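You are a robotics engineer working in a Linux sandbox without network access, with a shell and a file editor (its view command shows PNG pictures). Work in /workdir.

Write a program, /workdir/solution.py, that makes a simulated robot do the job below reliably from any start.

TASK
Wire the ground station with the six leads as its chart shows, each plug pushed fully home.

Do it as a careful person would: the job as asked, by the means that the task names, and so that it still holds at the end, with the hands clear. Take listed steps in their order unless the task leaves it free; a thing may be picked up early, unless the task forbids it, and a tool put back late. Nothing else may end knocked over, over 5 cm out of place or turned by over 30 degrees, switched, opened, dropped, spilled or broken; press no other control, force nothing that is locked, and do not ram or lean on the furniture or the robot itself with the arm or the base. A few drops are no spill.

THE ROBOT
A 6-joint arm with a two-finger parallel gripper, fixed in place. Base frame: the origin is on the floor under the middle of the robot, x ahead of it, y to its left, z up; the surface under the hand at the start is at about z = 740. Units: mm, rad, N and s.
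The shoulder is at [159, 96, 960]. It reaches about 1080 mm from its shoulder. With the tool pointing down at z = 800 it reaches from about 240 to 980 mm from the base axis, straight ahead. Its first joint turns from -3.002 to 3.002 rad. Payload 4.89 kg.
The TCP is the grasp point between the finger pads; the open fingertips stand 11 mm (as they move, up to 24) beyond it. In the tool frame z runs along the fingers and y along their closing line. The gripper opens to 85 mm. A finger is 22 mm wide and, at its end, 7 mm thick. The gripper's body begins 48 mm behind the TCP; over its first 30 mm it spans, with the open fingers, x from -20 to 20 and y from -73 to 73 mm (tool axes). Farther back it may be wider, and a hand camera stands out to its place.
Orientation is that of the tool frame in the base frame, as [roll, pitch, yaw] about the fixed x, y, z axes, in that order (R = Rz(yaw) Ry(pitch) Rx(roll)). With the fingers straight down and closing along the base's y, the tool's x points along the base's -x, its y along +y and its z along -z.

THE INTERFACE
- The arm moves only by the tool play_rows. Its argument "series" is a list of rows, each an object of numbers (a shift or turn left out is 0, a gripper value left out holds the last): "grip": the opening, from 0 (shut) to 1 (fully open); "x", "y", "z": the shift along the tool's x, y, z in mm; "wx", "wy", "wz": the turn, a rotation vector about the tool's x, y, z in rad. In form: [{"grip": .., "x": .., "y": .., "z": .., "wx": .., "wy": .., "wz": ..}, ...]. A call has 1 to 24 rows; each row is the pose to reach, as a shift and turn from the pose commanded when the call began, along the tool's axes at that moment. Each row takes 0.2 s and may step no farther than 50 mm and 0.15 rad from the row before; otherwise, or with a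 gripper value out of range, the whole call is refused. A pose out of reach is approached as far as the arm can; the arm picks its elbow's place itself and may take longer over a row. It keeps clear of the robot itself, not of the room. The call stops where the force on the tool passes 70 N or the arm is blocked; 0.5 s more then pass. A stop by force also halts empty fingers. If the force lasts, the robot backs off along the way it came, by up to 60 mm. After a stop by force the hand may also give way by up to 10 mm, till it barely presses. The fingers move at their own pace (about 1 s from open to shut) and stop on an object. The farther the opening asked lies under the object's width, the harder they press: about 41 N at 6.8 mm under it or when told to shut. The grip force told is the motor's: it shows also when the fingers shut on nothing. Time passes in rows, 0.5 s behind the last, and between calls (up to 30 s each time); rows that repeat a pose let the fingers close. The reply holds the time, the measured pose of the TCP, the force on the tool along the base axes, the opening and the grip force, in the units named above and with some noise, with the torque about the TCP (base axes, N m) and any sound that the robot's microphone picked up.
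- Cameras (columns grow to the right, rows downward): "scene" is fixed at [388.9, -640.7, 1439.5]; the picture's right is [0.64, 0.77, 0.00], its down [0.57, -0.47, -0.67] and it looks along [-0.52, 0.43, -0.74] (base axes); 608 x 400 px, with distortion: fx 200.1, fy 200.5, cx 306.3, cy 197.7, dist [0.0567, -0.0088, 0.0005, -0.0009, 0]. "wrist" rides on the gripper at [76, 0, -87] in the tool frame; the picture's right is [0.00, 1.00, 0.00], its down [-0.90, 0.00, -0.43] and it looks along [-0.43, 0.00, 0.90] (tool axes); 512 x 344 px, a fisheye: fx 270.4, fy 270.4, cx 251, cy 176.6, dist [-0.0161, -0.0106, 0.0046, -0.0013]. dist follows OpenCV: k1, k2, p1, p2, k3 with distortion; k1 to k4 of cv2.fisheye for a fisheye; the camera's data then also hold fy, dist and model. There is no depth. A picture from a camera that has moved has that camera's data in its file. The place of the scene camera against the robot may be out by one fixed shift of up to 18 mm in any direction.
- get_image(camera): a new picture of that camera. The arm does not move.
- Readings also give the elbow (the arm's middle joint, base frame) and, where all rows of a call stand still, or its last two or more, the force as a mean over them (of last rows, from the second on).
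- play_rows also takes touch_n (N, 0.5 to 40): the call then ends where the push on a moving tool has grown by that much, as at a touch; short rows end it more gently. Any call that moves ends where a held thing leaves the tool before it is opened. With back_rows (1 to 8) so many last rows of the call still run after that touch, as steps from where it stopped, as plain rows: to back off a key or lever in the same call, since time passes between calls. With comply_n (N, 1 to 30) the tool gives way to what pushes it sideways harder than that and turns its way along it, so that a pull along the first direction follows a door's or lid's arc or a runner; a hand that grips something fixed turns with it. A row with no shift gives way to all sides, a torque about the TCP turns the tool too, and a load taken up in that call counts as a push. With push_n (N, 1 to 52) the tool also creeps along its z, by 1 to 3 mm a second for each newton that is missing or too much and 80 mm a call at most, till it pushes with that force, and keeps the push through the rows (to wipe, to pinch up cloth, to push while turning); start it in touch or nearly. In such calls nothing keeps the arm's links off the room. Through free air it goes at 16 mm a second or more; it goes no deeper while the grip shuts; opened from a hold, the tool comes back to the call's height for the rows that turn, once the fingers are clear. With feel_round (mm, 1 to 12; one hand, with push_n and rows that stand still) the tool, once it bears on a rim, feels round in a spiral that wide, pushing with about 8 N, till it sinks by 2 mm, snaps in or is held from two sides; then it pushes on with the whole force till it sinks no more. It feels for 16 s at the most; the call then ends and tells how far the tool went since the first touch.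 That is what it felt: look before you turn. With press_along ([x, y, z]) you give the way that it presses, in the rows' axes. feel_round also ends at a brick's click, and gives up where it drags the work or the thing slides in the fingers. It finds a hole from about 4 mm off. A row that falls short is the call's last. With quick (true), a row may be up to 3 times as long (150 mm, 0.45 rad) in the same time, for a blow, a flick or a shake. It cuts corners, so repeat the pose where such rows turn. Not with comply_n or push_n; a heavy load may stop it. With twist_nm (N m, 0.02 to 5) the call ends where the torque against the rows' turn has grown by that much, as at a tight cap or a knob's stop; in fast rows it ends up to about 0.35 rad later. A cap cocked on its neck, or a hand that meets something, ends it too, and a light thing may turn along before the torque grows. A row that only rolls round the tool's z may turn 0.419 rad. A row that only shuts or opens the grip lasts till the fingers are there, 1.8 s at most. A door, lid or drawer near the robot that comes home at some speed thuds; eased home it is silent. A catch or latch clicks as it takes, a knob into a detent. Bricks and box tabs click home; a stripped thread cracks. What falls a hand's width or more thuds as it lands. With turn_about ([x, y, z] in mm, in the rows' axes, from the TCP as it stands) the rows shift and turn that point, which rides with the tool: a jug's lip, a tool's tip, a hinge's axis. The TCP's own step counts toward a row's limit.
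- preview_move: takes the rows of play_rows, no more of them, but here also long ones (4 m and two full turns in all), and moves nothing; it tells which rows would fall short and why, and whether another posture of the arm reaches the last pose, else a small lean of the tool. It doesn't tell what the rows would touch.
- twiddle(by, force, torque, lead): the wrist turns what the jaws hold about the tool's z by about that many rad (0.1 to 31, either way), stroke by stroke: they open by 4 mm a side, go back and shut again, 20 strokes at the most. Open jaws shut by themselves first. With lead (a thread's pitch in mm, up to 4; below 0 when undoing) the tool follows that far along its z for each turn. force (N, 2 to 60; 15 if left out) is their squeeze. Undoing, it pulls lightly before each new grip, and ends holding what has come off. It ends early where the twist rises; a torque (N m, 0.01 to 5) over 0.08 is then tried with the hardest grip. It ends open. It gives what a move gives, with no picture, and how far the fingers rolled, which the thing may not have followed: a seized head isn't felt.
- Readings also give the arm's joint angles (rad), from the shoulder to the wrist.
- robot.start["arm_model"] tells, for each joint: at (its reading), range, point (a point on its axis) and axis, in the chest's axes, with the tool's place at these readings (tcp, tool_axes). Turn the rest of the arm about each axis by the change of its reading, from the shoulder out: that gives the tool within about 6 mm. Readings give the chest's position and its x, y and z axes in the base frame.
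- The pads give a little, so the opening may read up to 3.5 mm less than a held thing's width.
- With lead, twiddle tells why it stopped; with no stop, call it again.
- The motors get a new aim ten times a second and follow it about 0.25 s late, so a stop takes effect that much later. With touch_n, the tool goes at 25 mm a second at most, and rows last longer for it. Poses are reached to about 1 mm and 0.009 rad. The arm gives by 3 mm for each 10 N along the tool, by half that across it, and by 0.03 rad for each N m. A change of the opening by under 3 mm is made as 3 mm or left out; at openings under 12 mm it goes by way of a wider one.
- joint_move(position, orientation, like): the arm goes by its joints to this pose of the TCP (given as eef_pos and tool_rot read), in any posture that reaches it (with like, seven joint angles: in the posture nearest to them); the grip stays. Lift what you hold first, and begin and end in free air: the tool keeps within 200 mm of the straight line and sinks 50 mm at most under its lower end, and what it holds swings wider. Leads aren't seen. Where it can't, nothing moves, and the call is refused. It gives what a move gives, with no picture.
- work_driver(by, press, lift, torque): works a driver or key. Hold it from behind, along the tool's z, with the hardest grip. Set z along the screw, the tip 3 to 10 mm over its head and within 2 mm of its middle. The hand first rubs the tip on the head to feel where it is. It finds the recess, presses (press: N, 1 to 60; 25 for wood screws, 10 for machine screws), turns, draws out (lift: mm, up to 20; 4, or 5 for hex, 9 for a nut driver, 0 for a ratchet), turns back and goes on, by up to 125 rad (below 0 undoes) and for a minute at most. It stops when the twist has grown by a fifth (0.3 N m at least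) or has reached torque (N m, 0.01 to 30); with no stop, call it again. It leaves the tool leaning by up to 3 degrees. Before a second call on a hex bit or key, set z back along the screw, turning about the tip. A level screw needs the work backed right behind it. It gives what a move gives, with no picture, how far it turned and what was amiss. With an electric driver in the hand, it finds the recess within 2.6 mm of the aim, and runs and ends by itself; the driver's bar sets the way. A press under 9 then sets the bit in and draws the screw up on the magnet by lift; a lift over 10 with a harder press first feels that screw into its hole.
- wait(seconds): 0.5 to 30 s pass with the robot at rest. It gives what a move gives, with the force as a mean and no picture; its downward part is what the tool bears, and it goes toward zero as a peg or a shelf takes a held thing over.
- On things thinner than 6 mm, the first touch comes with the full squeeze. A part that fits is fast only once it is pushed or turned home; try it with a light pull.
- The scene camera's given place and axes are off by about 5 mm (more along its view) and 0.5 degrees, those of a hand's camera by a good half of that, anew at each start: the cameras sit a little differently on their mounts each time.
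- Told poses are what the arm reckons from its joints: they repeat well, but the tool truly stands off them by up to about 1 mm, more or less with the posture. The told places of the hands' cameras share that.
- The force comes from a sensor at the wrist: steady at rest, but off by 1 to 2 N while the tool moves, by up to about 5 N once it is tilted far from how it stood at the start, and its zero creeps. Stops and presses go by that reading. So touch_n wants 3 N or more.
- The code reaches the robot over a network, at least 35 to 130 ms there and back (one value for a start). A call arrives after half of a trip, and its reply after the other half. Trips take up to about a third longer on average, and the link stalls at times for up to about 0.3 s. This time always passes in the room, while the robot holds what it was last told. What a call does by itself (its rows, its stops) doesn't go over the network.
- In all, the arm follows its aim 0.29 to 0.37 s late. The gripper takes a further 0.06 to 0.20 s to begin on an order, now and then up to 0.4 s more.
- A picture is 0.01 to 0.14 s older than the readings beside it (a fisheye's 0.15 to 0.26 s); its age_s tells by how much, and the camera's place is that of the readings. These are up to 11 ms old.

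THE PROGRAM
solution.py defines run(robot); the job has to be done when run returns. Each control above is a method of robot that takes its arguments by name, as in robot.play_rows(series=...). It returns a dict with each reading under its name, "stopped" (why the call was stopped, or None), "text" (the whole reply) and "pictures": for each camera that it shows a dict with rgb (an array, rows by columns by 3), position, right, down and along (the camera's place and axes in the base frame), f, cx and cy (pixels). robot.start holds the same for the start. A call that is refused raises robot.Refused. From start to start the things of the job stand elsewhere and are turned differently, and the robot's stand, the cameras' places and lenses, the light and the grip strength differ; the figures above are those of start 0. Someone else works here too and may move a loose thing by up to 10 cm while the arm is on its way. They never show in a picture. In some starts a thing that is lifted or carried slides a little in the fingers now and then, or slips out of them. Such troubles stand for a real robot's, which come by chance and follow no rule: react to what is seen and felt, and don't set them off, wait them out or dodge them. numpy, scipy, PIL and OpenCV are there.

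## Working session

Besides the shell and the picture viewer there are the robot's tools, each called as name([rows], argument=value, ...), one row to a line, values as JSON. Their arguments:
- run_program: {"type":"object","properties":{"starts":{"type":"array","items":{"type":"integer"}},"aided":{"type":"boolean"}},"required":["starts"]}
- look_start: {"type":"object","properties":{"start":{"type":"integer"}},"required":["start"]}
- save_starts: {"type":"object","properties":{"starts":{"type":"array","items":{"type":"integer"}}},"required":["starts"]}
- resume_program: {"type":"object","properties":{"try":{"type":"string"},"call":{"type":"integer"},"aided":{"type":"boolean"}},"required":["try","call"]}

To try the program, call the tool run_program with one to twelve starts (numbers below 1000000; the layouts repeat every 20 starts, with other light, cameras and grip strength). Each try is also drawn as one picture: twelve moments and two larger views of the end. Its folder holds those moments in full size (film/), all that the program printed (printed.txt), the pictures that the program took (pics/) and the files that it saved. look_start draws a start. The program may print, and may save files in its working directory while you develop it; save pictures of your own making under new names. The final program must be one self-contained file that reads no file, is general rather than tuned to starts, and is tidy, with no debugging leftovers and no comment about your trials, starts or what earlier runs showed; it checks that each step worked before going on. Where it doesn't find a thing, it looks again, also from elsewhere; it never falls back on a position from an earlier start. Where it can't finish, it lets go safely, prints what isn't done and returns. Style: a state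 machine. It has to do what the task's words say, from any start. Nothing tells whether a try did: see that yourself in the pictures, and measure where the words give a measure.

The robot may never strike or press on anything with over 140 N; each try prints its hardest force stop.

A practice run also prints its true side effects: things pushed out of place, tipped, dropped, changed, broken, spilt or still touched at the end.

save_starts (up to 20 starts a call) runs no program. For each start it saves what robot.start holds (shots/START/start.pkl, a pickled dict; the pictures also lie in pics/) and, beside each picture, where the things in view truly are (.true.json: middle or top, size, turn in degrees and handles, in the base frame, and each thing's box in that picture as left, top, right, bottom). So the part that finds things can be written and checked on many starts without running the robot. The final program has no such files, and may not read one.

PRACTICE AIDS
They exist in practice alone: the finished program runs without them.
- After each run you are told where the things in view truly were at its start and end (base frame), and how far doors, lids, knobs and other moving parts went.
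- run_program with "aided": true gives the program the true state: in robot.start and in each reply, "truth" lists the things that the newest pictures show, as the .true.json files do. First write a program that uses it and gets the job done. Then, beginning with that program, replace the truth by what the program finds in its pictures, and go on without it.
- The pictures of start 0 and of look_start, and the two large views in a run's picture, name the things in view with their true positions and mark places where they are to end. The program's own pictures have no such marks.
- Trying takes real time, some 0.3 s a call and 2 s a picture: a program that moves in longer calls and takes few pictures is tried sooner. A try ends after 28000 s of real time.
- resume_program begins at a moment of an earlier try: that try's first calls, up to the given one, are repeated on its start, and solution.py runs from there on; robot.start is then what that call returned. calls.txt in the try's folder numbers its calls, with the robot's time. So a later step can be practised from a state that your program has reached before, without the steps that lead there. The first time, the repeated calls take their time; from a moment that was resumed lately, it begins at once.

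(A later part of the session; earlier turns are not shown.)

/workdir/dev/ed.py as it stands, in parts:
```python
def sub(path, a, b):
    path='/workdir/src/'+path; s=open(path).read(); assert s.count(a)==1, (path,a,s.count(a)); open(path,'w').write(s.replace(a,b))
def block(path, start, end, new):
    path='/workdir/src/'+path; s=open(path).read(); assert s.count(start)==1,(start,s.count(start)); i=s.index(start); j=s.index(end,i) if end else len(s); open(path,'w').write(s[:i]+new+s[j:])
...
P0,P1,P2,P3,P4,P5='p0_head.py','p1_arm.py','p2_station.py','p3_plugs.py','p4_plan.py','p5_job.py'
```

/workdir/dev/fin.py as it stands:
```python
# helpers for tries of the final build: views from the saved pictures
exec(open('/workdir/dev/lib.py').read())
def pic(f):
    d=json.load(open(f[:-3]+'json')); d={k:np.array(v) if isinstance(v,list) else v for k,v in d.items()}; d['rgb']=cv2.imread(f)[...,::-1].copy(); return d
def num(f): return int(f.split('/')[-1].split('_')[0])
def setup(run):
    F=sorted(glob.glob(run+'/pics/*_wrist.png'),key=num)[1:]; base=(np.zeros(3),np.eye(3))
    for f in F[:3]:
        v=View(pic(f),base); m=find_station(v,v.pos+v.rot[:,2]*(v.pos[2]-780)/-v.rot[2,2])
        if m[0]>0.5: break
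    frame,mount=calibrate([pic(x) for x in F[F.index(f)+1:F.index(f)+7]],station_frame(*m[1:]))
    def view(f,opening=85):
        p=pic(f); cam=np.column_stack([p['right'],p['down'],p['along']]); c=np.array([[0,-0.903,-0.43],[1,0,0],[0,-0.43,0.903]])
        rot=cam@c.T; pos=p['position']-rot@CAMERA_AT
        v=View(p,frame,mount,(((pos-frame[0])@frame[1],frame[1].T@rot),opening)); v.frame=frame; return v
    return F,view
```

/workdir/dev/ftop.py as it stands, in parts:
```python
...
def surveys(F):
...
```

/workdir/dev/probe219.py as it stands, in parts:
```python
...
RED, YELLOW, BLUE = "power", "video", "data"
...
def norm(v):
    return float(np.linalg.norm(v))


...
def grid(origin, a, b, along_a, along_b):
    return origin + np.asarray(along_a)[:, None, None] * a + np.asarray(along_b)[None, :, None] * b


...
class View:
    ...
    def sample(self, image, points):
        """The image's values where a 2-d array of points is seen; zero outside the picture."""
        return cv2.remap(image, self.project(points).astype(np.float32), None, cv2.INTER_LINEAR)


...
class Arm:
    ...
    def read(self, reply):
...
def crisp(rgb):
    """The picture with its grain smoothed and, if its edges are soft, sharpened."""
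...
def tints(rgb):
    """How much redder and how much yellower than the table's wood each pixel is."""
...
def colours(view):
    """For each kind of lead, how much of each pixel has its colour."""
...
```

```bash
cd /workdir && cat src/p3_plugs.py
```

```text
# ---------------------------------------------------------------- finding the plugs

# A plug's shaded sides show less colour, so it looks this much higher than it is.
SHADE = {RED: 0.4, YELLOW: 1.3, BLUE: 0.6}
FLAT = np.eye(6)[[0, 1, 5]]  # the shifts and the turn that keep a plug on the table


@dataclass
class Plug:
    """The middle of a plug's body and its axes: toward the pin, across the width, across the thickness."""
    kind: str
    pos: np.ndarray
    rot: np.ndarray
    match: float = 0.0

    @property
    def axis(self):
        return self.rot[:, 0]

    def along(self, distance):
        return self.pos + self.axis * distance

    def __repr__(self):  # DEV
        return "%s(%.1f %.1f %.1f h%.0f t%.0f r%.0f m%.2f)" % (self.kind[0], *self.pos, math.degrees(heading_of(self.axis)), math.degrees(math.asin(-self.axis[2])), math.degrees(math.atan(self.rot[2, 1] / self.rot[2, 2])), self.match)  # DEV


def match_of(plug):
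    return plug.match


def plug_axes(heading, dip=0.0, roll=0.0):
    return turn(UP * heading) @ turn(Y * dip) @ turn(X * roll)


def unhidden(view):
    """1 where a picture shows the room, 0 on the fingers and in the lens's dark corners."""
    (pos, rot), opening = view.hand
    mask = np.zeros(view.rgb.shape[:2], np.uint8)
    cv2.circle(mask, view.centre.astype(int).tolist(), 268, 1, -1)
    for side in (-1, 1):
        rings = [np.array([[x * half, y * side, z] for x in (-1, 0, 1) for y in (inner - 1, outer + 1)])
                 for z, half, inner, outer in hand_sections(opening)]
        for pair in itertools.pairwise(rings):
            outline = view.project(np.vstack(pair) @ rot.T + pos).astype(np.int32)
            cv2.fillConvexPoly(mask, cv2.convexHull(outline), 0)
    return cv2.erode(mask, np.ones((7, 7), np.uint8)).astype(np.float32)


def crisp(rgb):
    """The picture with its grain smoothed and, if its edges are soft, sharpened."""
    rgb = rgb.astype(np.float32)
    edges = (ndimage.gaussian_gradient_magnitude(rgb[..., 1], s) for s in (0.7, 2))
    fine, coarse = (np.percentile(edge, 99.5) for edge in edges)
    near, wide = (cv2.GaussianBlur(rgb, (0, 0), s) for s in (0.6, 1.5))
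    return (near + (near - wide) * float(np.clip(7.5 - 3.5 * fine / coarse, 0, 2))).clip(0, 255)


def tints(rgb):
    """How much redder and how much yellower than the table's wood each pixel is."""
    log = np.log(rgb + 12)
    a, b = log[..., 0] - log[..., 1], log[..., 1] - log[..., 2]
    wood = (rgb[..., 0] > 80) & (rgb[..., 0] < 245) & (a > 0.08) & (a < 0.34) & (b > 0.17) & (b < 0.45)
    a0, b0 = (np.median(a[wood]), np.median(b[wood])) if wood.sum() > 3000 else (0.2, 0.3)
    return a - a0, b - b0


def colours(view):
    """For each kind of lead, how much of each pixel has its colour."""
    if view.colours is None:
        rgb = crisp(view.rgb)
        red, green, blue = rgb.transpose(2, 0, 1)
        a, b = tints(rgb)
        lit = np.clip((rgb - 20) / 25, 0, 1)
        burnt = np.clip((red - 238) / 10, 0, 1)
        patch = np.ones((5, 5), np.uint8)
        # The edge of a green thing looks yellow against the wood.
        greenish = cv2.dilate(np.minimum(-0.22 - a, b + 0.25).clip(0) * (1 - burnt), patch)
        yellow = (b - 1.5 * np.maximum(a, -0.16 * (1 - burnt)) - 3 * greenish - 0.07) * (1 + burnt)
        # In glare, yellow burns out to near white.
        around = cv2.medianBlur(view.rgb, 41).astype(np.float32)
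        stands_out = (243 - around[..., 1]) / 8 * (around[..., 0] > 220) * (blue < 240)
        shine = np.maximum((185 - blue) / 25, stands_out).clip(0, 1)
        yellow = np.maximum(yellow, 0.35 * np.clip((green - 248) / 4, 0, 1) * shine)
        signals = {RED: ((a - 0.5 * b.clip(0) - burnt * b.clip(None, 0) - 0.1) * lit[..., 0], 0.25),
                   YELLOW: (yellow * lit[..., 0], 0.19),
                   BLUE: ((-a - b - 0.5) * lit[..., 2], 0.25)}
        view.colours = {}
        for kind, (signal, faint) in signals.items():
            peak = np.clip(cv2.dilate(signal, patch), faint, 2.2 * faint)
            view.colours[kind] = np.clip(signal / peak, 0, 1).astype(np.float32)
        view.open = unhidden(view)
    return view.colours


def seen(views, kind, points):
    """Per view, the lead's colour at a 2-d array of points; NaN where the view doesn't show them."""
    values = [view.sample(colours(view)[kind], points) for view in views]
    return np.array([np.where(view.sample(view.open, points) > 0.99, value, np.nan)
                     for view, value in zip(views, values)])


def covered(views, kind, points):
    """The share of these points at which every view shows the lead's colour."""
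    return float(np.ma.masked_invalid(seen(views, kind, points)).min(0).filled(0).mean())


def outline_gap(kind, pos, rot, origins, rays):
    """By how much each ray misses the coloured part of a plug (below 0: it hits)."""
    r = rays @ rot
    o = (origins - pos) @ rot
    slant = np.abs(r)
    across = np.sqrt(np.maximum(1 - r * r, 1e-4))
    gaps = []
    body = np.array([BODY, WIDTH[kind] - 0.6, THICKNESS[kind] - 0.6]) / 2
    boxes = ((0, body - 2, 2), (-BODY / 2 - 2, (2, 0, 0), 3.4), (-BODY / 2 - 10, (7, 0, 0), 2.2))
    for middle, half, rounding in boxes:
        reach = slant @ np.array([[0, half[2], half[1]], [half[2], 0, half[0]], [half[1], half[0], 0]])
        gap = (np.abs(np.cross(o - X * middle, r)) - reach) / across
        gaps.append(gap.max(1) - rounding)
    return np.min(gaps, 0)


class Outline:
    """The pixels round a place in several views, less those of the plugs beside it, to fit a plug to."""

    def __init__(self, views, kind, place, beside=()):
        self.kind, self.weights, parts = kind, [], []
        for view in views:
            image, distance = colours(view)[kind], norm(place - view.pos)
            size = distance / view.focal[0]
            span = np.arange(-30 / size, 30 / size, max(1, round(0.9 / size))).round()
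            pixels = (view.project(place).round() + np.dstack(np.meshgrid(span, span))).reshape(-1, 2)
            pixels = pixels[np.all((pixels >= 0) & (pixels < image.shape[::-1]), 1)]
            column, row = pixels.astype(int).T
            keep, rays = view.open[row, column] > 0, view.ray(pixels)
            for other in beside:
                keep &= outline_gap(other.kind, other.pos, other.rot, view.pos, rays) > 0.5
            shown = view.sample(view.open, grid(place, X, Y, (-7, 0, 7), (-7, 0, 7))).mean()
            if shown > 0.8 and distance < 520:
                n = keep.sum()
                self.weights.append(distance ** -2)
                parts.append((np.tile(view.pos, (n, 1)), rays[keep], image[row, column][keep],
                              np.full(n, 0.25 + 0.4 * size), np.full(n, len(parts))))
        self.views = len(parts)
        if parts:
            self.origins, self.rays, self.values, self.blur, self.index = map(np.concatenate, zip(*parts))

    def gap(self, pos, rot, keep=slice(None)):
        return outline_gap(self.kind, pos, rot, self.origins[keep], self.rays[keep])

    def match(self, pos, rot, keep=slice(None)):
        """The colour inside the outline less that just outside it: 1 is a perfect match."""
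        gap, values, index = self.gap(pos, rot, keep), self.values[keep], self.index[keep]
        inside, outside = (np.bincount(index, values * zone, self.views)
                           / (np.bincount(index, zone, self.views) + 1)
                           for zone in (gap < -0.4, (gap > 1) & (gap < 4.5)))
        best = np.argsort(inside - outside)[self.views > 2:]
        return float(np.average((inside - outside)[best], weights=np.take(self.weights, best)))

    def fit(self, pos, rot, free=np.eye(6)):
        """Shift and turn a plug, in the ways that the rows of free allow, till its outline fits."""
        def place(x):
            x = x @ free
            return pos + x[:3], turn(x[3:] / 12) @ rot

        def errors(x):
            cover = 0.5 - 0.5 * np.tanh(self.gap(*place(x), keep) / (2 * blur))
            return np.r_[cover - self.values[keep], 0.1 * x]

        for reach, soft in ((8, 1.0), (4, 0.0)):
            keep = np.flatnonzero(self.gap(pos, rot) < reach)
            blur = self.blur[keep] + soft
            pos, rot = place(least_squares(errors, np.zeros(len(free)), loss="soft_l1", f_scale=0.3,
                                           ftol=1e-3, max_nfev=12).x)
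        return Plug(self.kind, pos, rot, self.match(pos, rot))

    def search(self, place):
        """The plug that best explains the pixels, however it is turned."""
        rough = slice(None, None, 5)
        turns = [plug_axes(heading, dip) for dip in (-0.5, 0, 0.5, 1.0, 1.45)
                 for heading in np.arange(0, math.tau, math.tau / 16)]
        rot = max(turns, key=lambda r: self.match(place, r, rough))
        best = self.fit(place, rot)
        roll = math.pi / 2 if self.kind == BLUE else math.pi / 4
        others = [best.rot @ HALF_TURN, best.rot @ turn(X * roll)]
        return max([best] + [self.fit(best.pos, r) for r in others], key=match_of)


def thick_places(views, kind):
    """Points in space where several views show a patch of the colour that is thicker than a cord."""
    heights = np.arange(5.0, 120, 3)
    places = []
    for view in views:
        mask = (colours(view)[kind] * view.open > 0.5).astype(np.uint8)
        thick = cv2.distanceTransform(mask, cv2.DIST_L2, 5)
        ridge = cv2.GaussianBlur(thick, (0, 0), 2.5)
        rows, columns = np.nonzero((ridge == cv2.dilate(ridge, np.ones((9, 9), np.uint8))) & (thick > 2))
        for row, column in zip(rows, columns):
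            ray = view.ray(np.array([column, row], float))
            line = view.pos + ray * ((heights - view.pos[2]) / ray[2])[:, None]
            distance = norm(line[0] - view.pos)
            radius = thick[row, column] * distance / view.focal[0]
            if ray[2] > -0.3 or distance > 520 or not 3.6 < radius < 15:
                continue
            patch = line[:, None] + np.array([[0, 0, 0], [3, 0, 0], [-3, 0, 0], [0, 3, 0], [0, -3, 0]])
            others = np.ma.masked_invalid(seen([v for v in views if v is not view], kind, patch).mean(2))
            scores = (others.mean(0) - 0.15 / np.maximum(others.count(0), 1)).filled(0) - heights * 0.002
            scores[~may_hold_plug(line)] = 0
            if scores.max() > 0.4:
                places.append((scores.max(), line[scores.argmax()]))
    return [place for _, place in sorted(places, key=lambda p: -p[0])]


def may_hold_plug(points):
    """Whether these points lie on the bench, outside the units and not right on a socket."""
    x, y, z = points.T
    in_row = (x > UNIT_FRONT - 2) & (x < UNIT_BACK + 2) & (y > UNITS[-1][0]) & (y < UNITS[0][1])
    in_unit = in_row & (z < SOCKET_Z + 2)
    behind = (x > 30) & (z > 60) | (x > 75) & (y > -560)
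    return (x > -335) & (x < 200) & (y > -800) & (y < 130) & ~in_unit & ~behind


def settle(outline, plug):
    """Refit a plug that is all but flat on the table as lying there; else allow for its shaded sides."""
    on_edge = plug.kind == BLUE and abs(plug.rot[2, 1]) > 0.7
    height = (WIDTH if on_edge else THICKNESS)[plug.kind] / 2
    plug = Plug(plug.kind, plug.pos - UP * SHADE[plug.kind], plug.rot, plug.match)
    if plug.pos[2] > height + 1.8 or not -0.05 < plug.axis[2] < 0.14:
        return plug
    rot = plug_axes(heading_of(plug.axis), 0, on_edge * math.pi / 2)
    flat = outline.fit(np.r_[plug.pos[:2], height], rot, FLAT)
    return flat if flat.match > plug.match - 0.06 else plug


def find_pair(views, patch):
    """Two plugs that lie side by side on the table, so close that they make one patch; or none."""
    kind, pairs = patch.kind, []
    middle = np.r_[patch.pos[:2], THICKNESS[kind] / 2]
    if covered(views, kind, grid(middle, X, Y, range(-8, 9, 2), range(-8, 9, 2))) < 0.65:
        return []
    for rot in map(plug_axes, heading_of(patch.axis) + np.arange(4) * math.pi / 4):
        a, b = (Plug(kind, middle + rot[:, 1] * side * WIDTH[kind] / 2, rot) for side in (-1, 1))
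        for _ in range(4):
            outline = Outline(views, kind, middle, [b])
            if outline.views < 2:
                return []
            a, b = b, max((outline.fit(a.pos, r, FLAT) for r in (a.rot, a.rot @ HALF_TURN)), key=match_of)
        if norm((a.pos - b.pos) @ a.rot[:, 1]) > WIDTH[kind] - 2 and min(a.match, b.match) > 0.68:
            pairs.append([a, b])
    return max(pairs, key=lambda pair: sum(map(match_of, pair)), default=[])


def overlap(a, b):
    return np.all(np.abs((a.pos - b.pos) @ b.rot) < (BODY - 2, 8, 14))


def find_plugs(views, kind, near=None):
    """The plugs of a kind that the views show, best first."""
    plugs, tried = [], []
    for place in thick_places(views, kind):
        if near is not None and norm(place - near) > 50:
            continue
        if any(norm(place - plug.pos) < 15 for plug in plugs) or any(norm(place - p) < 6 for p in tried):
            continue
        tried.append(place)
        outline = Outline(views, kind, place)
        if outline.views < 2:
            continue
        plug = settle(outline, outline.search(place))
        pin = grid(plug.pos, plug.axis, plug.rot[:, 1], (18, 21), (-2, 0, 2))
        plug.match -= 0.2 * covered(views, kind, pin)  # a true plug has bare metal there
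        pair = find_pair(views, plug) if plug.match < 0.6 else []
        for plug in pair or [plug]:
            inside = may_hold_plug(np.array([plug.along(-10), plug.along(10)])).all()
            if inside and plug.pos[2] > 0 and plug.match > (0.47 if plug.pos[2] < 16 else 0.6):
                plugs.append(plug)
    plugs.sort(key=match_of, reverse=True)
    return [plug for i, plug in enumerate(plugs) if not any(overlap(plug, other) for other in plugs[:i])]


def slide_of(view, plug, width):
    """How far a held plug has slid toward its pin, by the two ends of its body; None if they aren't seen."""
    cell, across = 0.25, plug.rot[:, 2] * np.sign(plug.rot[:, 2] @ (view.pos - plug.pos))
    face = plug.pos + across * ((WIDTH[plug.kind] + THICKNESS[plug.kind] - width) / 2 - 0.7)
    span = np.arange(-30, 30.1, cell)
    points = grid(face, plug.axis, plug.rot[:, 1], span, np.linspace(-1.5, 1.5, 7))
    strip = view.sample(view.rgb.astype(np.float32), points)
    log, length = np.log(strip.mean(1) + 10), round((BODY - 1) / cell)
    tint = log @ {RED: (1, -0.5, -0.5), YELLOW: (0.5, 0.5, -1), BLUE: (-1, 0, 1)}[plug.kind]
    falls = -ndimage.gaussian_filter1d([tint.clip(-0.2), log.mean(1)], 0.75 / cell, order=1) / cell
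    shoulder, rear = falls[0, length:], falls[1, :-length]
    best = np.argmax((np.sqrt(shoulder.clip(0)) + np.sqrt(rear.clip(0))) * (shoulder > 0.08))
    return span[best] + (BODY - 1) / 2 if shoulder[best] > 0.08 else None


def rise_of(views, name):
    """About how high a plug stands over its seat in that socket, or None if the socket is empty."""
    kind, upright = SOCKETS[name][1], plug_axes(math.pi, math.pi / 2)
    outline = Outline(views, kind, seat_of(name))
    if not outline.views:
        return 0.0
    if outline.match(seat_of(name), upright) < 0.36 and any(
            find_ring(view, lab(view.rgb), name, 2) is not None for view in views):
        return None
    return outline.fit(seat_of(name), upright, np.eye(6)[2:3]).pos[2] - seat_of(name)[2] + 4 * (kind == BLUE)


# ---------------------------------------------------------------- following a cord

STRIDE = 6.0
BENDS = np.array([(0, 0)] + [(bend * math.cos(a), bend * math.sin(a)) for bend, n in ((0.13, 6), (0.33, 8))
                             for a in np.arange(n) * math.tau / n])


def follow_cord(views, plug, length):
    """Stride by stride, the likeliest courses of a plug's cord, best first, and how badly they fit."""
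    paths, ways, costs = plug.along(-BODY / 2 - RELIEF)[None, None], -plug.axis[None], np.zeros(1)
    for _ in range(round(length / STRIDE)):
        side = np.cross(ways, (0.13, 0.21, 1))
        side /= np.linalg.norm(side, axis=1, keepdims=True)
        ways = ways[:, None] + BENDS @ np.stack([side, np.cross(ways, side)], 1)
        ways /= np.linalg.norm(ways, axis=2, keepdims=True)
        points = paths[:, None, -1] + ways * STRIDE
        shown = seen(views, plug.kind, points)
        support = (np.nansum(shown, 0) + 0.1) / (np.isfinite(shown).sum(0) + 0.6)
        sunk = points[..., 2] < 0
        costs = (costs[:, None] + (1 - support) ** 2 + 2.5 * (BENDS ** 2).sum(1) + 9 * sunk).ravel()
        order = np.argsort(costs)
        cells = np.dstack([points / 2.5, ways / 0.3]).reshape(-1, 6)[order].round().astype(int)
        keep = order[np.sort(np.unique(cells @ 211 ** np.arange(6), return_index=True)[1])[:400]]
        paths = np.concatenate([paths[keep // len(BENDS)], points.reshape(-1, 1, 3)[keep]], 1)
        ways, costs = ways.reshape(-1, 3)[keep], costs[keep]
        yield paths, costs / (paths.shape[1] - 1)


def cord_of(views, plug, others):
    """The other plug that a plug's cord ends at or None, and whether it starts along the table."""
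    flat = False
    for paths, costs in follow_cord(views, plug, CORD_LENGTH + 2 * STRIDE):
        length = (paths.shape[1] - 1) * STRIDE
        if length == 25 * STRIDE:
            flat = paths[0, :, 2].max() < 10 and costs[0] < 0.17
        for other in others if length > CORD_LENGTH - 2 * STRIDE else []:
            there = np.linalg.norm(paths[:, -1] - other.along(-BODY / 2 - RELIEF), axis=1) < 7
            in_line = (paths[:, -1] - paths[:, -2]) @ other.axis > 0.8 * STRIDE
            if other is not plug and np.any(there & in_line):
                return other, flat
    return None, flat
```

```bash
cd /workdir && cat dev/gl.py; echo ------; cat dev/bench.py; echo -----; cat dev/build.sh; echo ----; cat dev/ed.py; ls runs | tail -20; ls dev
```

```text
exec(open('/workdir/dev/ftop.py').read().split("if __name__")[0])
rows=[]
for run,ks in (('runs/040_start217',(10,11,12,13,14,15,16,17)),('runs/040_start5019',(6,7,8,9))):
    F,view=setup(run); S=surveys(F)
    for k in ks:
        V=[view(f) for f in S[k]]
        P=[p for p in find_plugs(V,YELLOW) if all(norm(p.pos-seat_of(n))>16 for n in SOCKETS)]
        i=F.index(S[k][-1]); near=[view(f,28) for f in F[i+1:i+3]] if F[i+1]!=S[k+1][0] else []
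        print(run[-5:],k,P)
        if near:
            p=min(P,key=lambda p:norm(near[0].project(p.pos)-near[0].centre))
            o=Outline(near,YELLOW,p.pos); print('      near',p,'->',o.fit(p.pos,p.rot,FLAT) if o.views else None)
            vs=near
        else: p=Plug(YELLOW,np.array([-85,-432,6.]),plug_axes(math.pi)) if not P else P[0]; vs=[]
        vs=vs+sorted(V,key=lambda v:norm(v.pos-p.pos))[:4-len(vs)]; t=[]
        for v in vs:
            g=grid(p.pos,-X,-Y,np.arange(-30,30,.4),np.arange(-30,30,.4))
            t+= [v.sample(v.rgb,g)[...,::-1], np.repeat((v.sample(colours(v)[YELLOW],g)*255).astype(np.uint8)[...,None],3,2)]
        im=np.hstack(t).copy(); cv2.putText(im,f'{run[-4:]} {k}',(3,14),0,0.5,(255,0,0),1); rows.append(im)
cv2.imwrite('view/a.png',np.vstack(rows))
------
# bench.py [variant.py] : finder on first surveys (against the truth) and on hard cases
import os; os.environ['OMP_NUM_THREADS']='1'; os.environ['OPENBLAS_NUM_THREADS']='1'
exec(open('/workdir/dev/lib.py').read())
cv2.setNumThreads(1)
for f in sys.argv[1:]: exec(open(f).read())
import multiprocessing as mp
def true_plugs(s,frame):
    out={}
    for c in ('scene','wrist'):
        for t in json.load(open(f'shots/{s%20}/pics/000_{c}.true.json'))['things']:
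            if 'plug' in t['name']:
                p=(np.array(t['centre'])-frame[0])@frame[1]; out[tuple(t['centre'])]=(t['name'].split()[0],p)
    return list(out.values())
def first(d):
    s=int(d.split('start')[1]); V=loadv(glob.glob(d+'/v001_*')[0])[0]; T=true_plugs(s,V[0].frame); res=[]
    for k in (RED,YELLOW,BLUE):
        P=find_plugs(V,k); n={RED:6,YELLOW:4,BLUE:2}[k]; real=[p for p in P if p.pos[0]<-50 and p.pos[2]<14 and abs(heading_of(p.axis))<1][:n]
        errs=[]
        for p in real:
            ds=[(p.pos-c)@p.rot for kk,c in T if kk==k and norm(p.pos-c)<12]
            if ds: errs.append(ds[0])
        res.append((k,n-len(real),[p.match for p in real],errs,[p for p in P if not any(p is r for r in real)],sum(abs(p.axis[2])>1e-6 for p in real)))
    return d,res
HARD=[('029_start54',25,YELLOW),('029_start54',41,YELLOW),('029_start54',43,YELLOW),('029_start54',55,YELLOW),('028_start66',21,RED),('028_start66',27,RED),('029_start58',37,RED),('029_start58',67,YELLOW)]
def hard(a):
    V,pl,_=loadv(glob.glob(f'runs/{a[0]}/v{a[1]:03d}_*')[0]); return a,[p for p in find_plugs(V,a[2]) if all(norm(p.pos-seat_of(n))>16 for n in pl)]
if __name__=='__main__':
    D=sorted(glob.glob('runs/02[89]_*'))+sorted(glob.glob('runs/025_*'))[:int(os.environ.get('N',6))]
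    with mp.Pool(2) as pool:
        for a,P in pool.map(hard,HARD): print(a,P)
        R=pool.map(first,D,1) if not os.environ.get('H') else []
    for i,k in enumerate((RED,YELLOW,BLUE) if R else ()):
        M=np.array(sum((r[i][2] for _,r in R),[])); E=np.array(sum((r[i][3] for _,r in R),[])); G=sum((r[i][4] for _,r in R),[])
        print(k,'missed',[(d[-2:],r[i][1]) for d,r in R if r[i][1]],'match pct 0,5,50',np.round(np.percentile(M,[0,5,50]),2).tolist(),'err mean',E.mean(0).round(2).tolist(),'sd',E.std(0).round(2).tolist(),'notflat',sum(r[i][5] for _,r in R),'/',len(M),'ghosts',G[:6])
-----
#!/bin/bash
# build.sh [final | checkpoint path]
cd /workdir
if [ "$1" = final ]; then cat src/p*.py | grep -v '# DEV$' > /tmp/s.py; python3 dev/tidy.py /tmp/s.py > solution.py
else (cat src/p*.py; echo; echo "RESUME = '${1:+/workdir/$1}'"; echo "DEV_DOUBTS = ${DOUBTS:-4}"; cat dev/devtail.py $EXTRA) > solution.py; fi
python3 -m py_compile solution.py && wc -l solution.py
----
def sub(path, a, b):
    path='/workdir/src/'+path; s=open(path).read(); assert s.count(a)==1, (path,a,s.count(a)); open(path,'w').write(s.replace(a,b))
def block(path, start, end, new):
    path='/workdir/src/'+path; s=open(path).read(); assert s.count(start)==1,(start,s.count(start)); i=s.index(start); j=s.index(end,i) if end else len(s); open(path,'w').write(s[:i]+new+s[j:])
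def add(path, new):
    path='/workdir/src/'+path; s=open(path).read().rstrip('\n'); open(path,'w').write(s+'\n'+new)
P0,P1,P2,P3,P4,P5='p0_head.py','p1_arm.py','p2_station.py','p3_plugs.py','p4_plan.py','p5_job.py'
039_start206
039_start207
039_start208
039_start209
039_start210
039_start219
040_start211
040_start212
040_start213
040_start214
040_start215
040_start216
040_start217
040_start218
040_start5019
040_start70003
040_start81234
040_start999995
041_start219
042_start219
base.py
bench.py
build.sh
cm.py
devtail.py
drop.py
e1.py
e2.py
e3.py
e4.py
e5.py
e6.py
e7.py
e8.py
ed.py
endcheck.py
exp.py
f219.pkl
fin.py
first.py
frames.pkl
ftop.py
gl.py
held.pkl
hv.py
kin.py
land.py
lib.py
lint.py
mkck.py
mont.py
pair.py
pairs.py
probe219.py
rounds.py
sc.py
short.sh
station.py
stop.py
sum.sh
sv.py
t1.py
t10.py
t11.py
t12.py
t13.py
t14.py
t15.py
t16.py
t17.py
t18.py
t19.py
t2.py
t20.py
t21.py
t22.py
t23.py
t24.py
t25.py
t26.py
t27.py
t28.py
t29.py
t3.py
t30.py
t31.py
t32.py
t33.py
t34.py
t4.py
t5.py
t6.py
t7.py
t8.py
t9.py
tidy.py
top.py
tracer.py
x1.py
z219.py
zoom.py
```

```bash
cd /workdir && cat dev/ftop.py; cat dev/lib.py; time python3 dev/gl.py
```

```text
# ftop.py run k... : top view of the k-th surveys of a try of the final build
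exec(open('/workdir/dev/fin.py').read())
def surveys(F):
    Z=[json.load(open(f[:-3]+'json'))['position'][2] for f in F]; i=7; out=[]
    while i<len(F):
        if all(z>1040 for z in Z[i:i+6]) and i+6<=len(F):
            j=i
            while j<len(F) and j<i+7 and Z[j]>1040: j+=1
            out.append(F[i:j]); i=j
        else: i+=1
    return out
def mosaic(V,c=1.6):
    P=grid(np.array([0,0,3.]),X,Y,np.arange(90,-400,-c),np.arange(140,-760,-c)); acc=0; w=0
    for v in V:
        colours(v); k=v.sample(v.open,P)*(np.linalg.norm(P-v.pos,axis=-1)/400)**-14; acc=acc+v.sample(v.rgb.astype(np.float32),P)*k[...,None]; w=w+k
    return (acc/(w[...,None]+1e-12))[...,::-1].astype(np.uint8).copy()
if __name__=='__main__' and 'ftop' in sys.argv[0]:
    ims=[]
    for a in sys.argv[1:]:
        if not a.isdigit(): F,view=setup(a); S=surveys(F); run=a; continue
        im=mosaic([view(f) for f in S[int(a)]]); cv2.putText(im,run.split('start')[1]+' '+a,(3,14),0,0.5,(0,255,255),1); ims.append(im)
    while len(ims)%3: ims.append(ims[0]*0)
    cv2.imwrite('view/a.png',np.vstack([np.hstack(ims[i:i+3]) for i in range(0,len(ims),3)]))
import glob,pickle,sys,time,json,os
exec(''.join(open(f).read() for f in sorted(glob.glob('/workdir/src/p*.py'))))
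np.set_printoptions(precision=1,suppress=True,linewidth=200)
def mkview(d):
    v=View.__new__(View); v.__dict__.update(d); v.fisheye=True; v.colours=None; return v
def load(p): return [mkview(d) for d in pickle.load(open(p,'rb'))]
def draw(v,plugs,scale=1):
    im=cv2.resize(np.ascontiguousarray(v.rgb[...,::-1]),None,fx=scale,fy=scale,interpolation=cv2.INTER_CUBIC)
    for p in plugs:
        h=np.array([BODY,WIDTH[p.kind],THICKNESS[p.kind]])/2
        C=np.array(list(itertools.product((-1,1),repeat=3)))*h@p.rot.T+p.pos
        f=lambda P:((v.project(P)+0.5)*scale-0.5).round().astype(np.int32)
        cv2.polylines(im,[cv2.convexHull(f(C))],True,(0,0,0) if p.kind!=BLUE else (255,255,255),1)
        cv2.line(im,f(p.along(13)).tolist(),f(p.along(13+PIN[p.kind])).tolist(),(0,255,0),1)
    return im
def truth(v):
    T=v.truth['things'] if isinstance(v.truth,dict) else v.truth; out=[]
    for t in T:
        if 'plug' in t['name']:
            k=t['name'].split()[0]; c=(np.array(t['centre'])-v.frame[0])@v.frame[1]; h=math.radians(t['yaw']-90)-heading_of(v.frame[1][:,0])
            out.append((k,c,wrap(h),t.get('tilt')))
    return out
class FakeRobot:
    class Refused(Exception): pass
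    def __init__(s,start): s.start=pickle.load(open(f'/workdir/shots/{start%20}/start.pkl','rb'))
    def preview_move(s,series): return {'text':'every row is in reach'}
def loadv(p):
    d,plugged,more=pickle.load(open(p,'rb')); return [mkview(x) for x in d],plugged,more
rt217 10 [v(-68.0 -523.7 6.0 h-38 t-0 r0 m0.78), v(-89.5 -559.8 6.0 h-39 t-0 r0 m0.73)]
      near v(-68.0 -523.7 6.0 h-38 t-0 r0 m0.78) -> v(-67.4 -523.9 6.0 h-38 t-0 r0 m0.95)
rt217 11 [v(-103.1 -548.7 6.0 h-33 t-0 r0 m0.63), v(-108.2 -493.4 6.0 h-43 t-0 r0 m0.60)]
      near v(-108.2 -493.4 6.0 h-43 t-0 r0 m0.60) -> v(-107.4 -493.1 6.0 h-43 t-0 r0 m0.53)
rt217 12 [v(-103.8 -548.2 6.0 h-33 t-0 r0 m0.70), v(-108.2 -493.3 6.0 h-43 t-0 r0 m0.60)]
      near v(-108.2 -493.3 6.0 h-43 t-0 r0 m0.60) -> v(-108.4 -491.3 6.0 h-44 t-0 r0 m0.46)
rt217 13 [v(-103.0 -548.4 6.0 h-33 t-0 r0 m0.75), v(-107.6 -493.6 6.0 h-43 t-0 r0 m0.66)]
      near v(-103.0 -548.4 6.0 h-33 t-0 r0 m0.75) -> v(-103.2 -548.4 6.0 h-33 t-0 r0 m0.85)
rt217 14 [v(-111.2 -578.1 6.0 h-23 t-0 r0 m0.64), v(-92.7 -497.3 6.0 h-21 t-0 r0 m0.61)]
      near v(-92.7 -497.3 6.0 h-21 t-0 r0 m0.61) -> v(-90.9 -497.7 6.0 h-21 t-0 r0 m0.96)
rt217 15 []
rt217 16 [v(-77.4 -424.7 6.8 h173 t14 r-78 m0.59)]
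rt217 17 [v(-77.9 -424.7 6.8 h173 t16 r20 m0.60)]
      near v(-77.9 -424.7 6.8 h173 t16 r20 m0.60) -> v(-78.9 -425.1 6.8 h175 t16 r20 m0.97)
t5019 6 [v(-242.3 -223.2 6.0 h89 t-0 r0 m0.85), v(-223.6 -204.9 6.0 h97 t-0 r0 m0.84), v(-61.5 -501.1 6.0 h-19 t-0 r0 m0.75), v(-77.3 -542.2 6.0 h-19 t-0 r0 m0.69)]
      near v(-61.5 -501.1 6.0 h-19 t-0 r0 m0.75) -> v(-61.2 -500.8 6.0 h-19 t-0 r0 m0.63)
t5019 7 [v(-223.6 -205.4 6.0 h97 t-0 r0 m0.78), v(-61.8 -500.9 6.0 h-19 t-0 r0 m0.76), v(-242.3 -224.5 6.0 h89 t-0 r0 m0.74), v(-77.3 -542.1 6.0 h-20 t-0 r0 m0.69)]
      near v(-242.3 -224.5 6.0 h89 t-0 r0 m0.74) -> v(-242.1 -222.5 6.0 h89 t-0 r0 m0.98)
t5019 8 [v(-223.7 -204.9 6.0 h97 t-0 r0 m0.84), v(-242.2 -224.0 6.0 h88 t-0 r0 m0.83), v(-62.2 -500.8 6.0 h-19 t-0 r0 m0.81), v(-77.5 -542.2 6.0 h-19 t-0 r0 m0.66)]
      near v(-77.5 -542.2 6.0 h-19 t-0 r0 m0.66) -> v(-76.0 -542.2 6.0 h-19 t-0 r0 m0.58)
t5019 9 [v(-223.6 -205.2 6.0 h97 t-0 r0 m0.82), v(-242.2 -224.2 6.0 h88 t-0 r0 m0.80), v(-61.7 -501.0 6.0 h-19 t-0 r0 m0.77)]
      near v(-61.7 -501.0 6.0 h-19 t-0 r0 m0.77) -> v(-61.3 -500.9 6.0 h-19 t-0 r0 m0.93)
real	0m26.255s
user	0m40.170s
sys	0m0.799s
```

View /workdir/view/a.png

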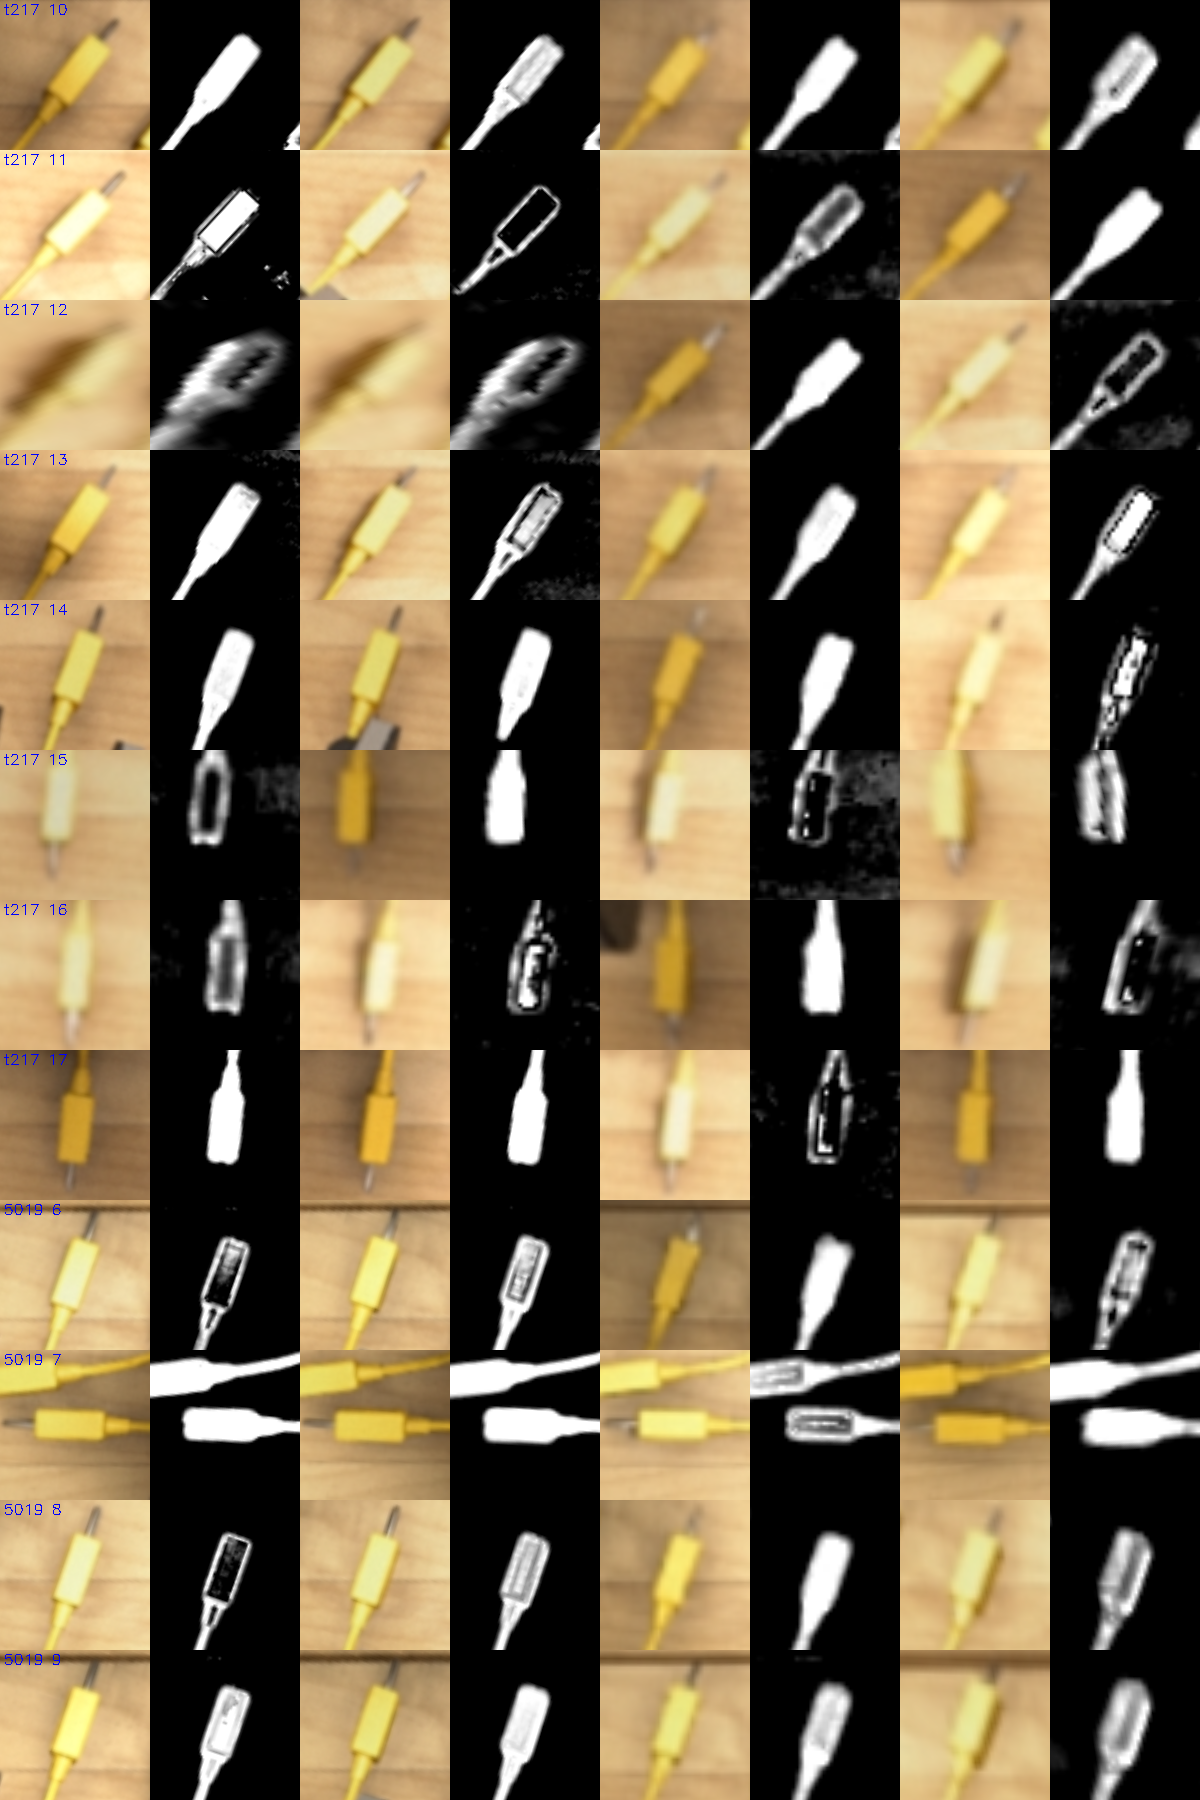

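```bash
cd /workdir && cat > dev/gl2.py <<'EOF'
exec(open('/workdir/dev/ftop.py').read().split("if __name__")[0])
for run,k,pos in (('runs/040_start217',11,(-108,-493.3,12)),('runs/040_start217',15,(-78.5,-425,12)),('runs/040_start217',16,(-78.5,-425,12)),('runs/040_start5019',6,(-61.4,-501,12)),('runs/040_start5019',8,(-76.5,-542.2,12))):
    F,view=setup(run); S=surveys(F); V=[view(f) for f in S[k]]
    i=F.index(S[k][-1]); V+=[view(f,28) for f in F[i+1:i+3]] if F[i+1]!=S[k+1][0] else []
    pos=np.array(pos,float)
    for v in V:
        c=colours(v)[YELLOW]; g=grid(pos,X,Y,(-2,0,2),(-2,0,2))
        if v.sample(v.open,g).mean()<1 or norm(v.pos-pos)>450: continue
        rgb=crisp(v.rgb); a,b=tints(rgb); ar=cv2.medianBlur(v.rgb,41).astype(np.float32)
        s=lambda im:v.sample(im,g).reshape(9,-1).mean(0)
        print(run[-4:],k,'d%.0f'%norm(v.pos-pos),'rgb',s(rgb).round(),'around',s(ar).round(),'a %.2f b %.2f mask %.2f'%(s(a)[0],s(b)[0],s(c)[0]))
EOF
python3 dev/gl2.py; cat dev/fin.py
```

```text
t217 11 d411 rgb [235. 231. 159.] around [226. 189. 131.] a -0.14 b 0.04 mask 0.85
t217 11 d382 rgb [242. 197.  76.] around [166. 128.  81.] a -0.02 b 0.53 mask 1.00
t217 11 d373 rgb [229. 227. 180.] around [222. 190. 134.] a -0.19 b -0.11 mask 0.33
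t217 11 d406 rgb [240. 238. 206.] around [231. 199. 143.] a -0.21 b -0.20 mask 0.00
t217 11 d222 rgb [254. 255. 227.] around [253. 215. 153.] a -0.23 b -0.24 mask 1.00
t217 11 d234 rgb [243. 240. 202.] around [236. 199. 140.] a -0.17 b -0.15 mask 0.00
t217 15 d435 rgb [241. 236. 162.] around [226. 186. 128.] a -0.15 b 0.04 mask 0.62
t217 15 d393 rgb [213. 165.  43.] around [141. 108.  68.] a 0.03 b 0.84 mask 1.00
t217 15 d384 rgb [216. 214. 180.] around [207. 173. 122.] a -0.19 b -0.16 mask 0.06
t217 15 d401 rgb [246. 242. 207.] around [234. 201. 146.] a -0.21 b -0.19 mask 0.02
t217 15 d450 rgb [236. 233. 194.] around [225. 190. 134.] a -0.18 b -0.15 mask 0.03
t217 16 d446 rgb [247. 243. 203.] around [232. 196. 137.] a -0.19 b -0.15 mask 0.00
t217 16 d399 rgb [252. 251. 217.] around [243. 207. 150.] a -0.23 b -0.22 mask 0.57
t217 16 d397 rgb [232. 230. 183.] around [221. 184. 129.] a -0.19 b -0.11 mask 0.31
5019 6 d433 rgb [253. 254. 176.] around [232. 196. 137.] a -0.20 b -0.01 mask 0.92
5019 6 d402 rgb [240. 242. 164.] around [223. 189. 130.] a -0.18 b 0.03 mask 0.70
5019 6 d384 rgb [208. 169.  60.] around [147. 118.  76.] a 0.02 b 0.58 mask 1.00
5019 6 d412 rgb [252. 250. 146.] around [224. 186. 124.] a -0.15 b 0.17 mask 0.64
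5019 6 d220 rgb [240. 241. 183.] around [229. 200. 140.] a -0.16 b -0.07 mask 0.35
5019 6 d232 rgb [245. 245. 149.] around [216. 182. 128.] a -0.16 b 0.13 mask 0.73
5019 8 d448 rgb [235. 235. 181.] around [227. 202. 144.] a -0.20 b -0.11 mask 0.24
5019 8 d416 rgb [228. 228. 163.] around [220. 192. 135.] a -0.17 b -0.03 mask 0.72
5019 8 d388 rgb [252. 238. 119.] around [195. 160. 107.] a -0.13 b 0.30 mask 1.00
5019 8 d413 rgb [234. 233. 164.] around [219. 185. 128.] a -0.15 b 0.00 mask 0.74
5019 8 d220 rgb [241. 243. 189.] around [227. 194. 136.] a -0.16 b -0.09 mask 0.06
5019 8 d233 rgb [235. 236. 165.] around [218. 184. 127.] a -0.15 b 0.02 mask 0.77
# helpers for tries of the final build: views from the saved pictures
exec(open('/workdir/dev/lib.py').read())
def pic(f):
    d=json.load(open(f[:-3]+'json')); d={k:np.array(v) if isinstance(v,list) else v for k,v in d.items()}; d['rgb']=cv2.imread(f)[...,::-1].copy(); return d
def num(f): return int(f.split('/')[-1].split('_')[0])
def setup(run):
    F=sorted(glob.glob(run+'/pics/*_wrist.png'),key=num)[1:]; base=(np.zeros(3),np.eye(3))
    for f in F[:3]:
        v=View(pic(f),base); m=find_station(v,v.pos+v.rot[:,2]*(v.pos[2]-780)/-v.rot[2,2])
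        if m[0]>0.5: break
    frame,mount=calibrate([pic(x) for x in F[F.index(f)+1:F.index(f)+7]],station_frame(*m[1:]))
    def view(f,opening=85):
        p=pic(f); cam=np.column_stack([p['right'],p['down'],p['along']]); c=np.array([[0,-0.903,-0.43],[1,0,0],[0,-0.43,0.903]])
        rot=cam@c.T; pos=p['position']-rot@CAMERA_AT
        v=View(p,frame,mount,(((pos-frame[0])@frame[1],frame[1].T@rot),opening)); v.frame=frame; return v
    return F,view
```

```bash
cd /workdir && cp -r src /tmp/src_before && python3 - <<'EOF'
exec(open('dev/ed.py').read())
block(P3,"        # In glare, yellow burns out to near white.\n","        signals = {RED:",'''        # In glare, yellow pales to a cream that is brighter than the wood round it, or burns out.
        around = cv2.medianBlur(view.rgb, 41).astype(np.float32)
        on_wood = (around[..., 0] > 195) & (around[..., 0] - around[..., 2] > 55)
        pale = np.min([(green - around[..., 1] - 15) / 20, (-0.06 - a) / 0.08, (b + 0.3) / 0.07], 0) * on_wood
        stands_out = (243 - around[..., 1]) / 8 * (around[..., 0] > 220) * (blue < 240)
        shine = np.maximum((185 - blue) / 25, stands_out).clip(0, 1) * np.clip((green - 248) / 4, 0, 1)
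        yellow = np.where(np.maximum(pale, shine) > 0,
                          np.maximum(yellow, 0.35 * np.maximum(pale, shine).clip(0, 1)), yellow)
''')
EOF
python3 - <<'EOF'
exec(open('/workdir/dev/ed.py').read())
sub(P3,'''        yellow = np.where(np.maximum(pale, shine) > 0,
                          np.maximum(yellow, 0.35 * np.maximum(pale, shine).clip(0, 1)), yellow)
''','''        yellow = np.maximum(yellow, 0.35 * np.maximum(pale, shine).clip(0, 1))
''')
EOF
python3 dev/gl.py
```

```text
rt217 10 [v(-67.7 -524.0 6.0 h-38 t-0 r0 m0.81), v(-89.4 -559.9 6.0 h-39 t-0 r0 m0.77)]
      near v(-67.7 -524.0 6.0 h-38 t-0 r0 m0.81) -> v(-67.3 -524.0 6.0 h-38 t-0 r0 m0.97)
rt217 11 [v(-107.6 -494.1 6.0 h-43 t-0 r0 m0.78), v(-103.3 -548.6 6.0 h-33 t-0 r0 m0.74)]
      near v(-107.6 -494.1 6.0 h-43 t-0 r0 m0.78) -> v(-106.8 -493.9 6.0 h-43 t-0 r0 m0.85)
rt217 12 [v(-107.6 -494.1 6.0 h-43 t-0 r0 m0.78), v(-103.6 -548.3 6.0 h-33 t-0 r0 m0.73)]
      near v(-107.6 -494.1 6.0 h-43 t-0 r0 m0.78) -> v(-108.0 -491.7 6.0 h-44 t-0 r0 m0.60)
rt217 13 [v(-107.4 -494.0 6.0 h-44 t-0 r0 m0.79), v(-103.0 -548.5 6.0 h-33 t-0 r0 m0.79)]
      near v(-103.0 -548.5 6.0 h-33 t-0 r0 m0.79) -> v(-102.6 -548.8 6.0 h-33 t-0 r0 m0.96)
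rt217 14 [v(-109.7 -578.7 6.0 h-23 t-0 r0 m0.80), v(-91.7 -497.8 6.0 h-21 t-0 r0 m0.77)]
      near v(-91.7 -497.8 6.0 h-21 t-0 r0 m0.77) -> v(-90.8 -497.8 6.0 h-21 t-0 r0 m0.97)
rt217 15 [v(-77.3 -425.5 8.4 h173 t14 r4 m0.78)]
rt217 16 [v(-77.1 -425.4 7.7 h172 t15 r2 m0.76)]
rt217 17 [v(-78.1 -425.2 8.6 h173 t15 r6 m0.82)]
      near v(-78.1 -425.2 8.6 h173 t15 r6 m0.82) -> v(-78.8 -424.9 8.6 h174 t15 r6 m0.99)
t5019 6 [v(-223.7 -204.9 6.0 h98 t-0 r0 m0.87), v(-242.3 -223.4 6.0 h89 t-0 r0 m0.87), v(-61.7 -501.2 6.0 h-20 t-0 r0 m0.84), v(-77.1 -542.2 6.0 h-19 t-0 r0 m0.76)]
      near v(-61.7 -501.2 6.0 h-20 t-0 r0 m0.84) -> v(-61.1 -500.8 6.0 h-19 t-0 r0 m0.91)
t5019 7 [v(-242.2 -224.1 6.0 h89 t-0 r0 m0.85), v(-62.0 -501.0 6.0 h-19 t-0 r0 m0.84), v(-223.6 -205.1 6.0 h97 t-0 r0 m0.84), v(-76.5 -542.6 6.0 h-20 t-0 r0 m0.78)]
      near v(-242.2 -224.1 6.0 h89 t-0 r0 m0.85) -> v(-242.1 -222.5 6.0 h89 t-0 r0 m0.98)
t5019 8 [v(-242.3 -223.5 6.0 h88 t-0 r0 m0.87), v(-223.6 -205.5 6.0 h97 t-0 r0 m0.84), v(-62.8 -500.7 6.0 h-19 t-0 r0 m0.81), v(-76.9 -542.4 6.0 h-19 t-0 r0 m0.79)]
      near v(-76.9 -542.4 6.0 h-19 t-0 r0 m0.79) -> v(-76.0 -542.3 6.0 h-19 t-0 r0 m0.89)
t5019 9 [v(-223.6 -205.1 6.0 h97 t-0 r0 m0.84), v(-242.2 -224.3 6.0 h88 t-0 r0 m0.81), v(-76.3 -542.6 6.0 h-19 t-0 r0 m0.80), v(-62.3 -500.9 6.0 h-19 t-0 r0 m0.78)]
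      near v(-62.3 -500.9 6.0 h-19 t-0 r0 m0.78) -> v(-61.3 -500.9 6.0 h-19 t-0 r0 m0.94)
```

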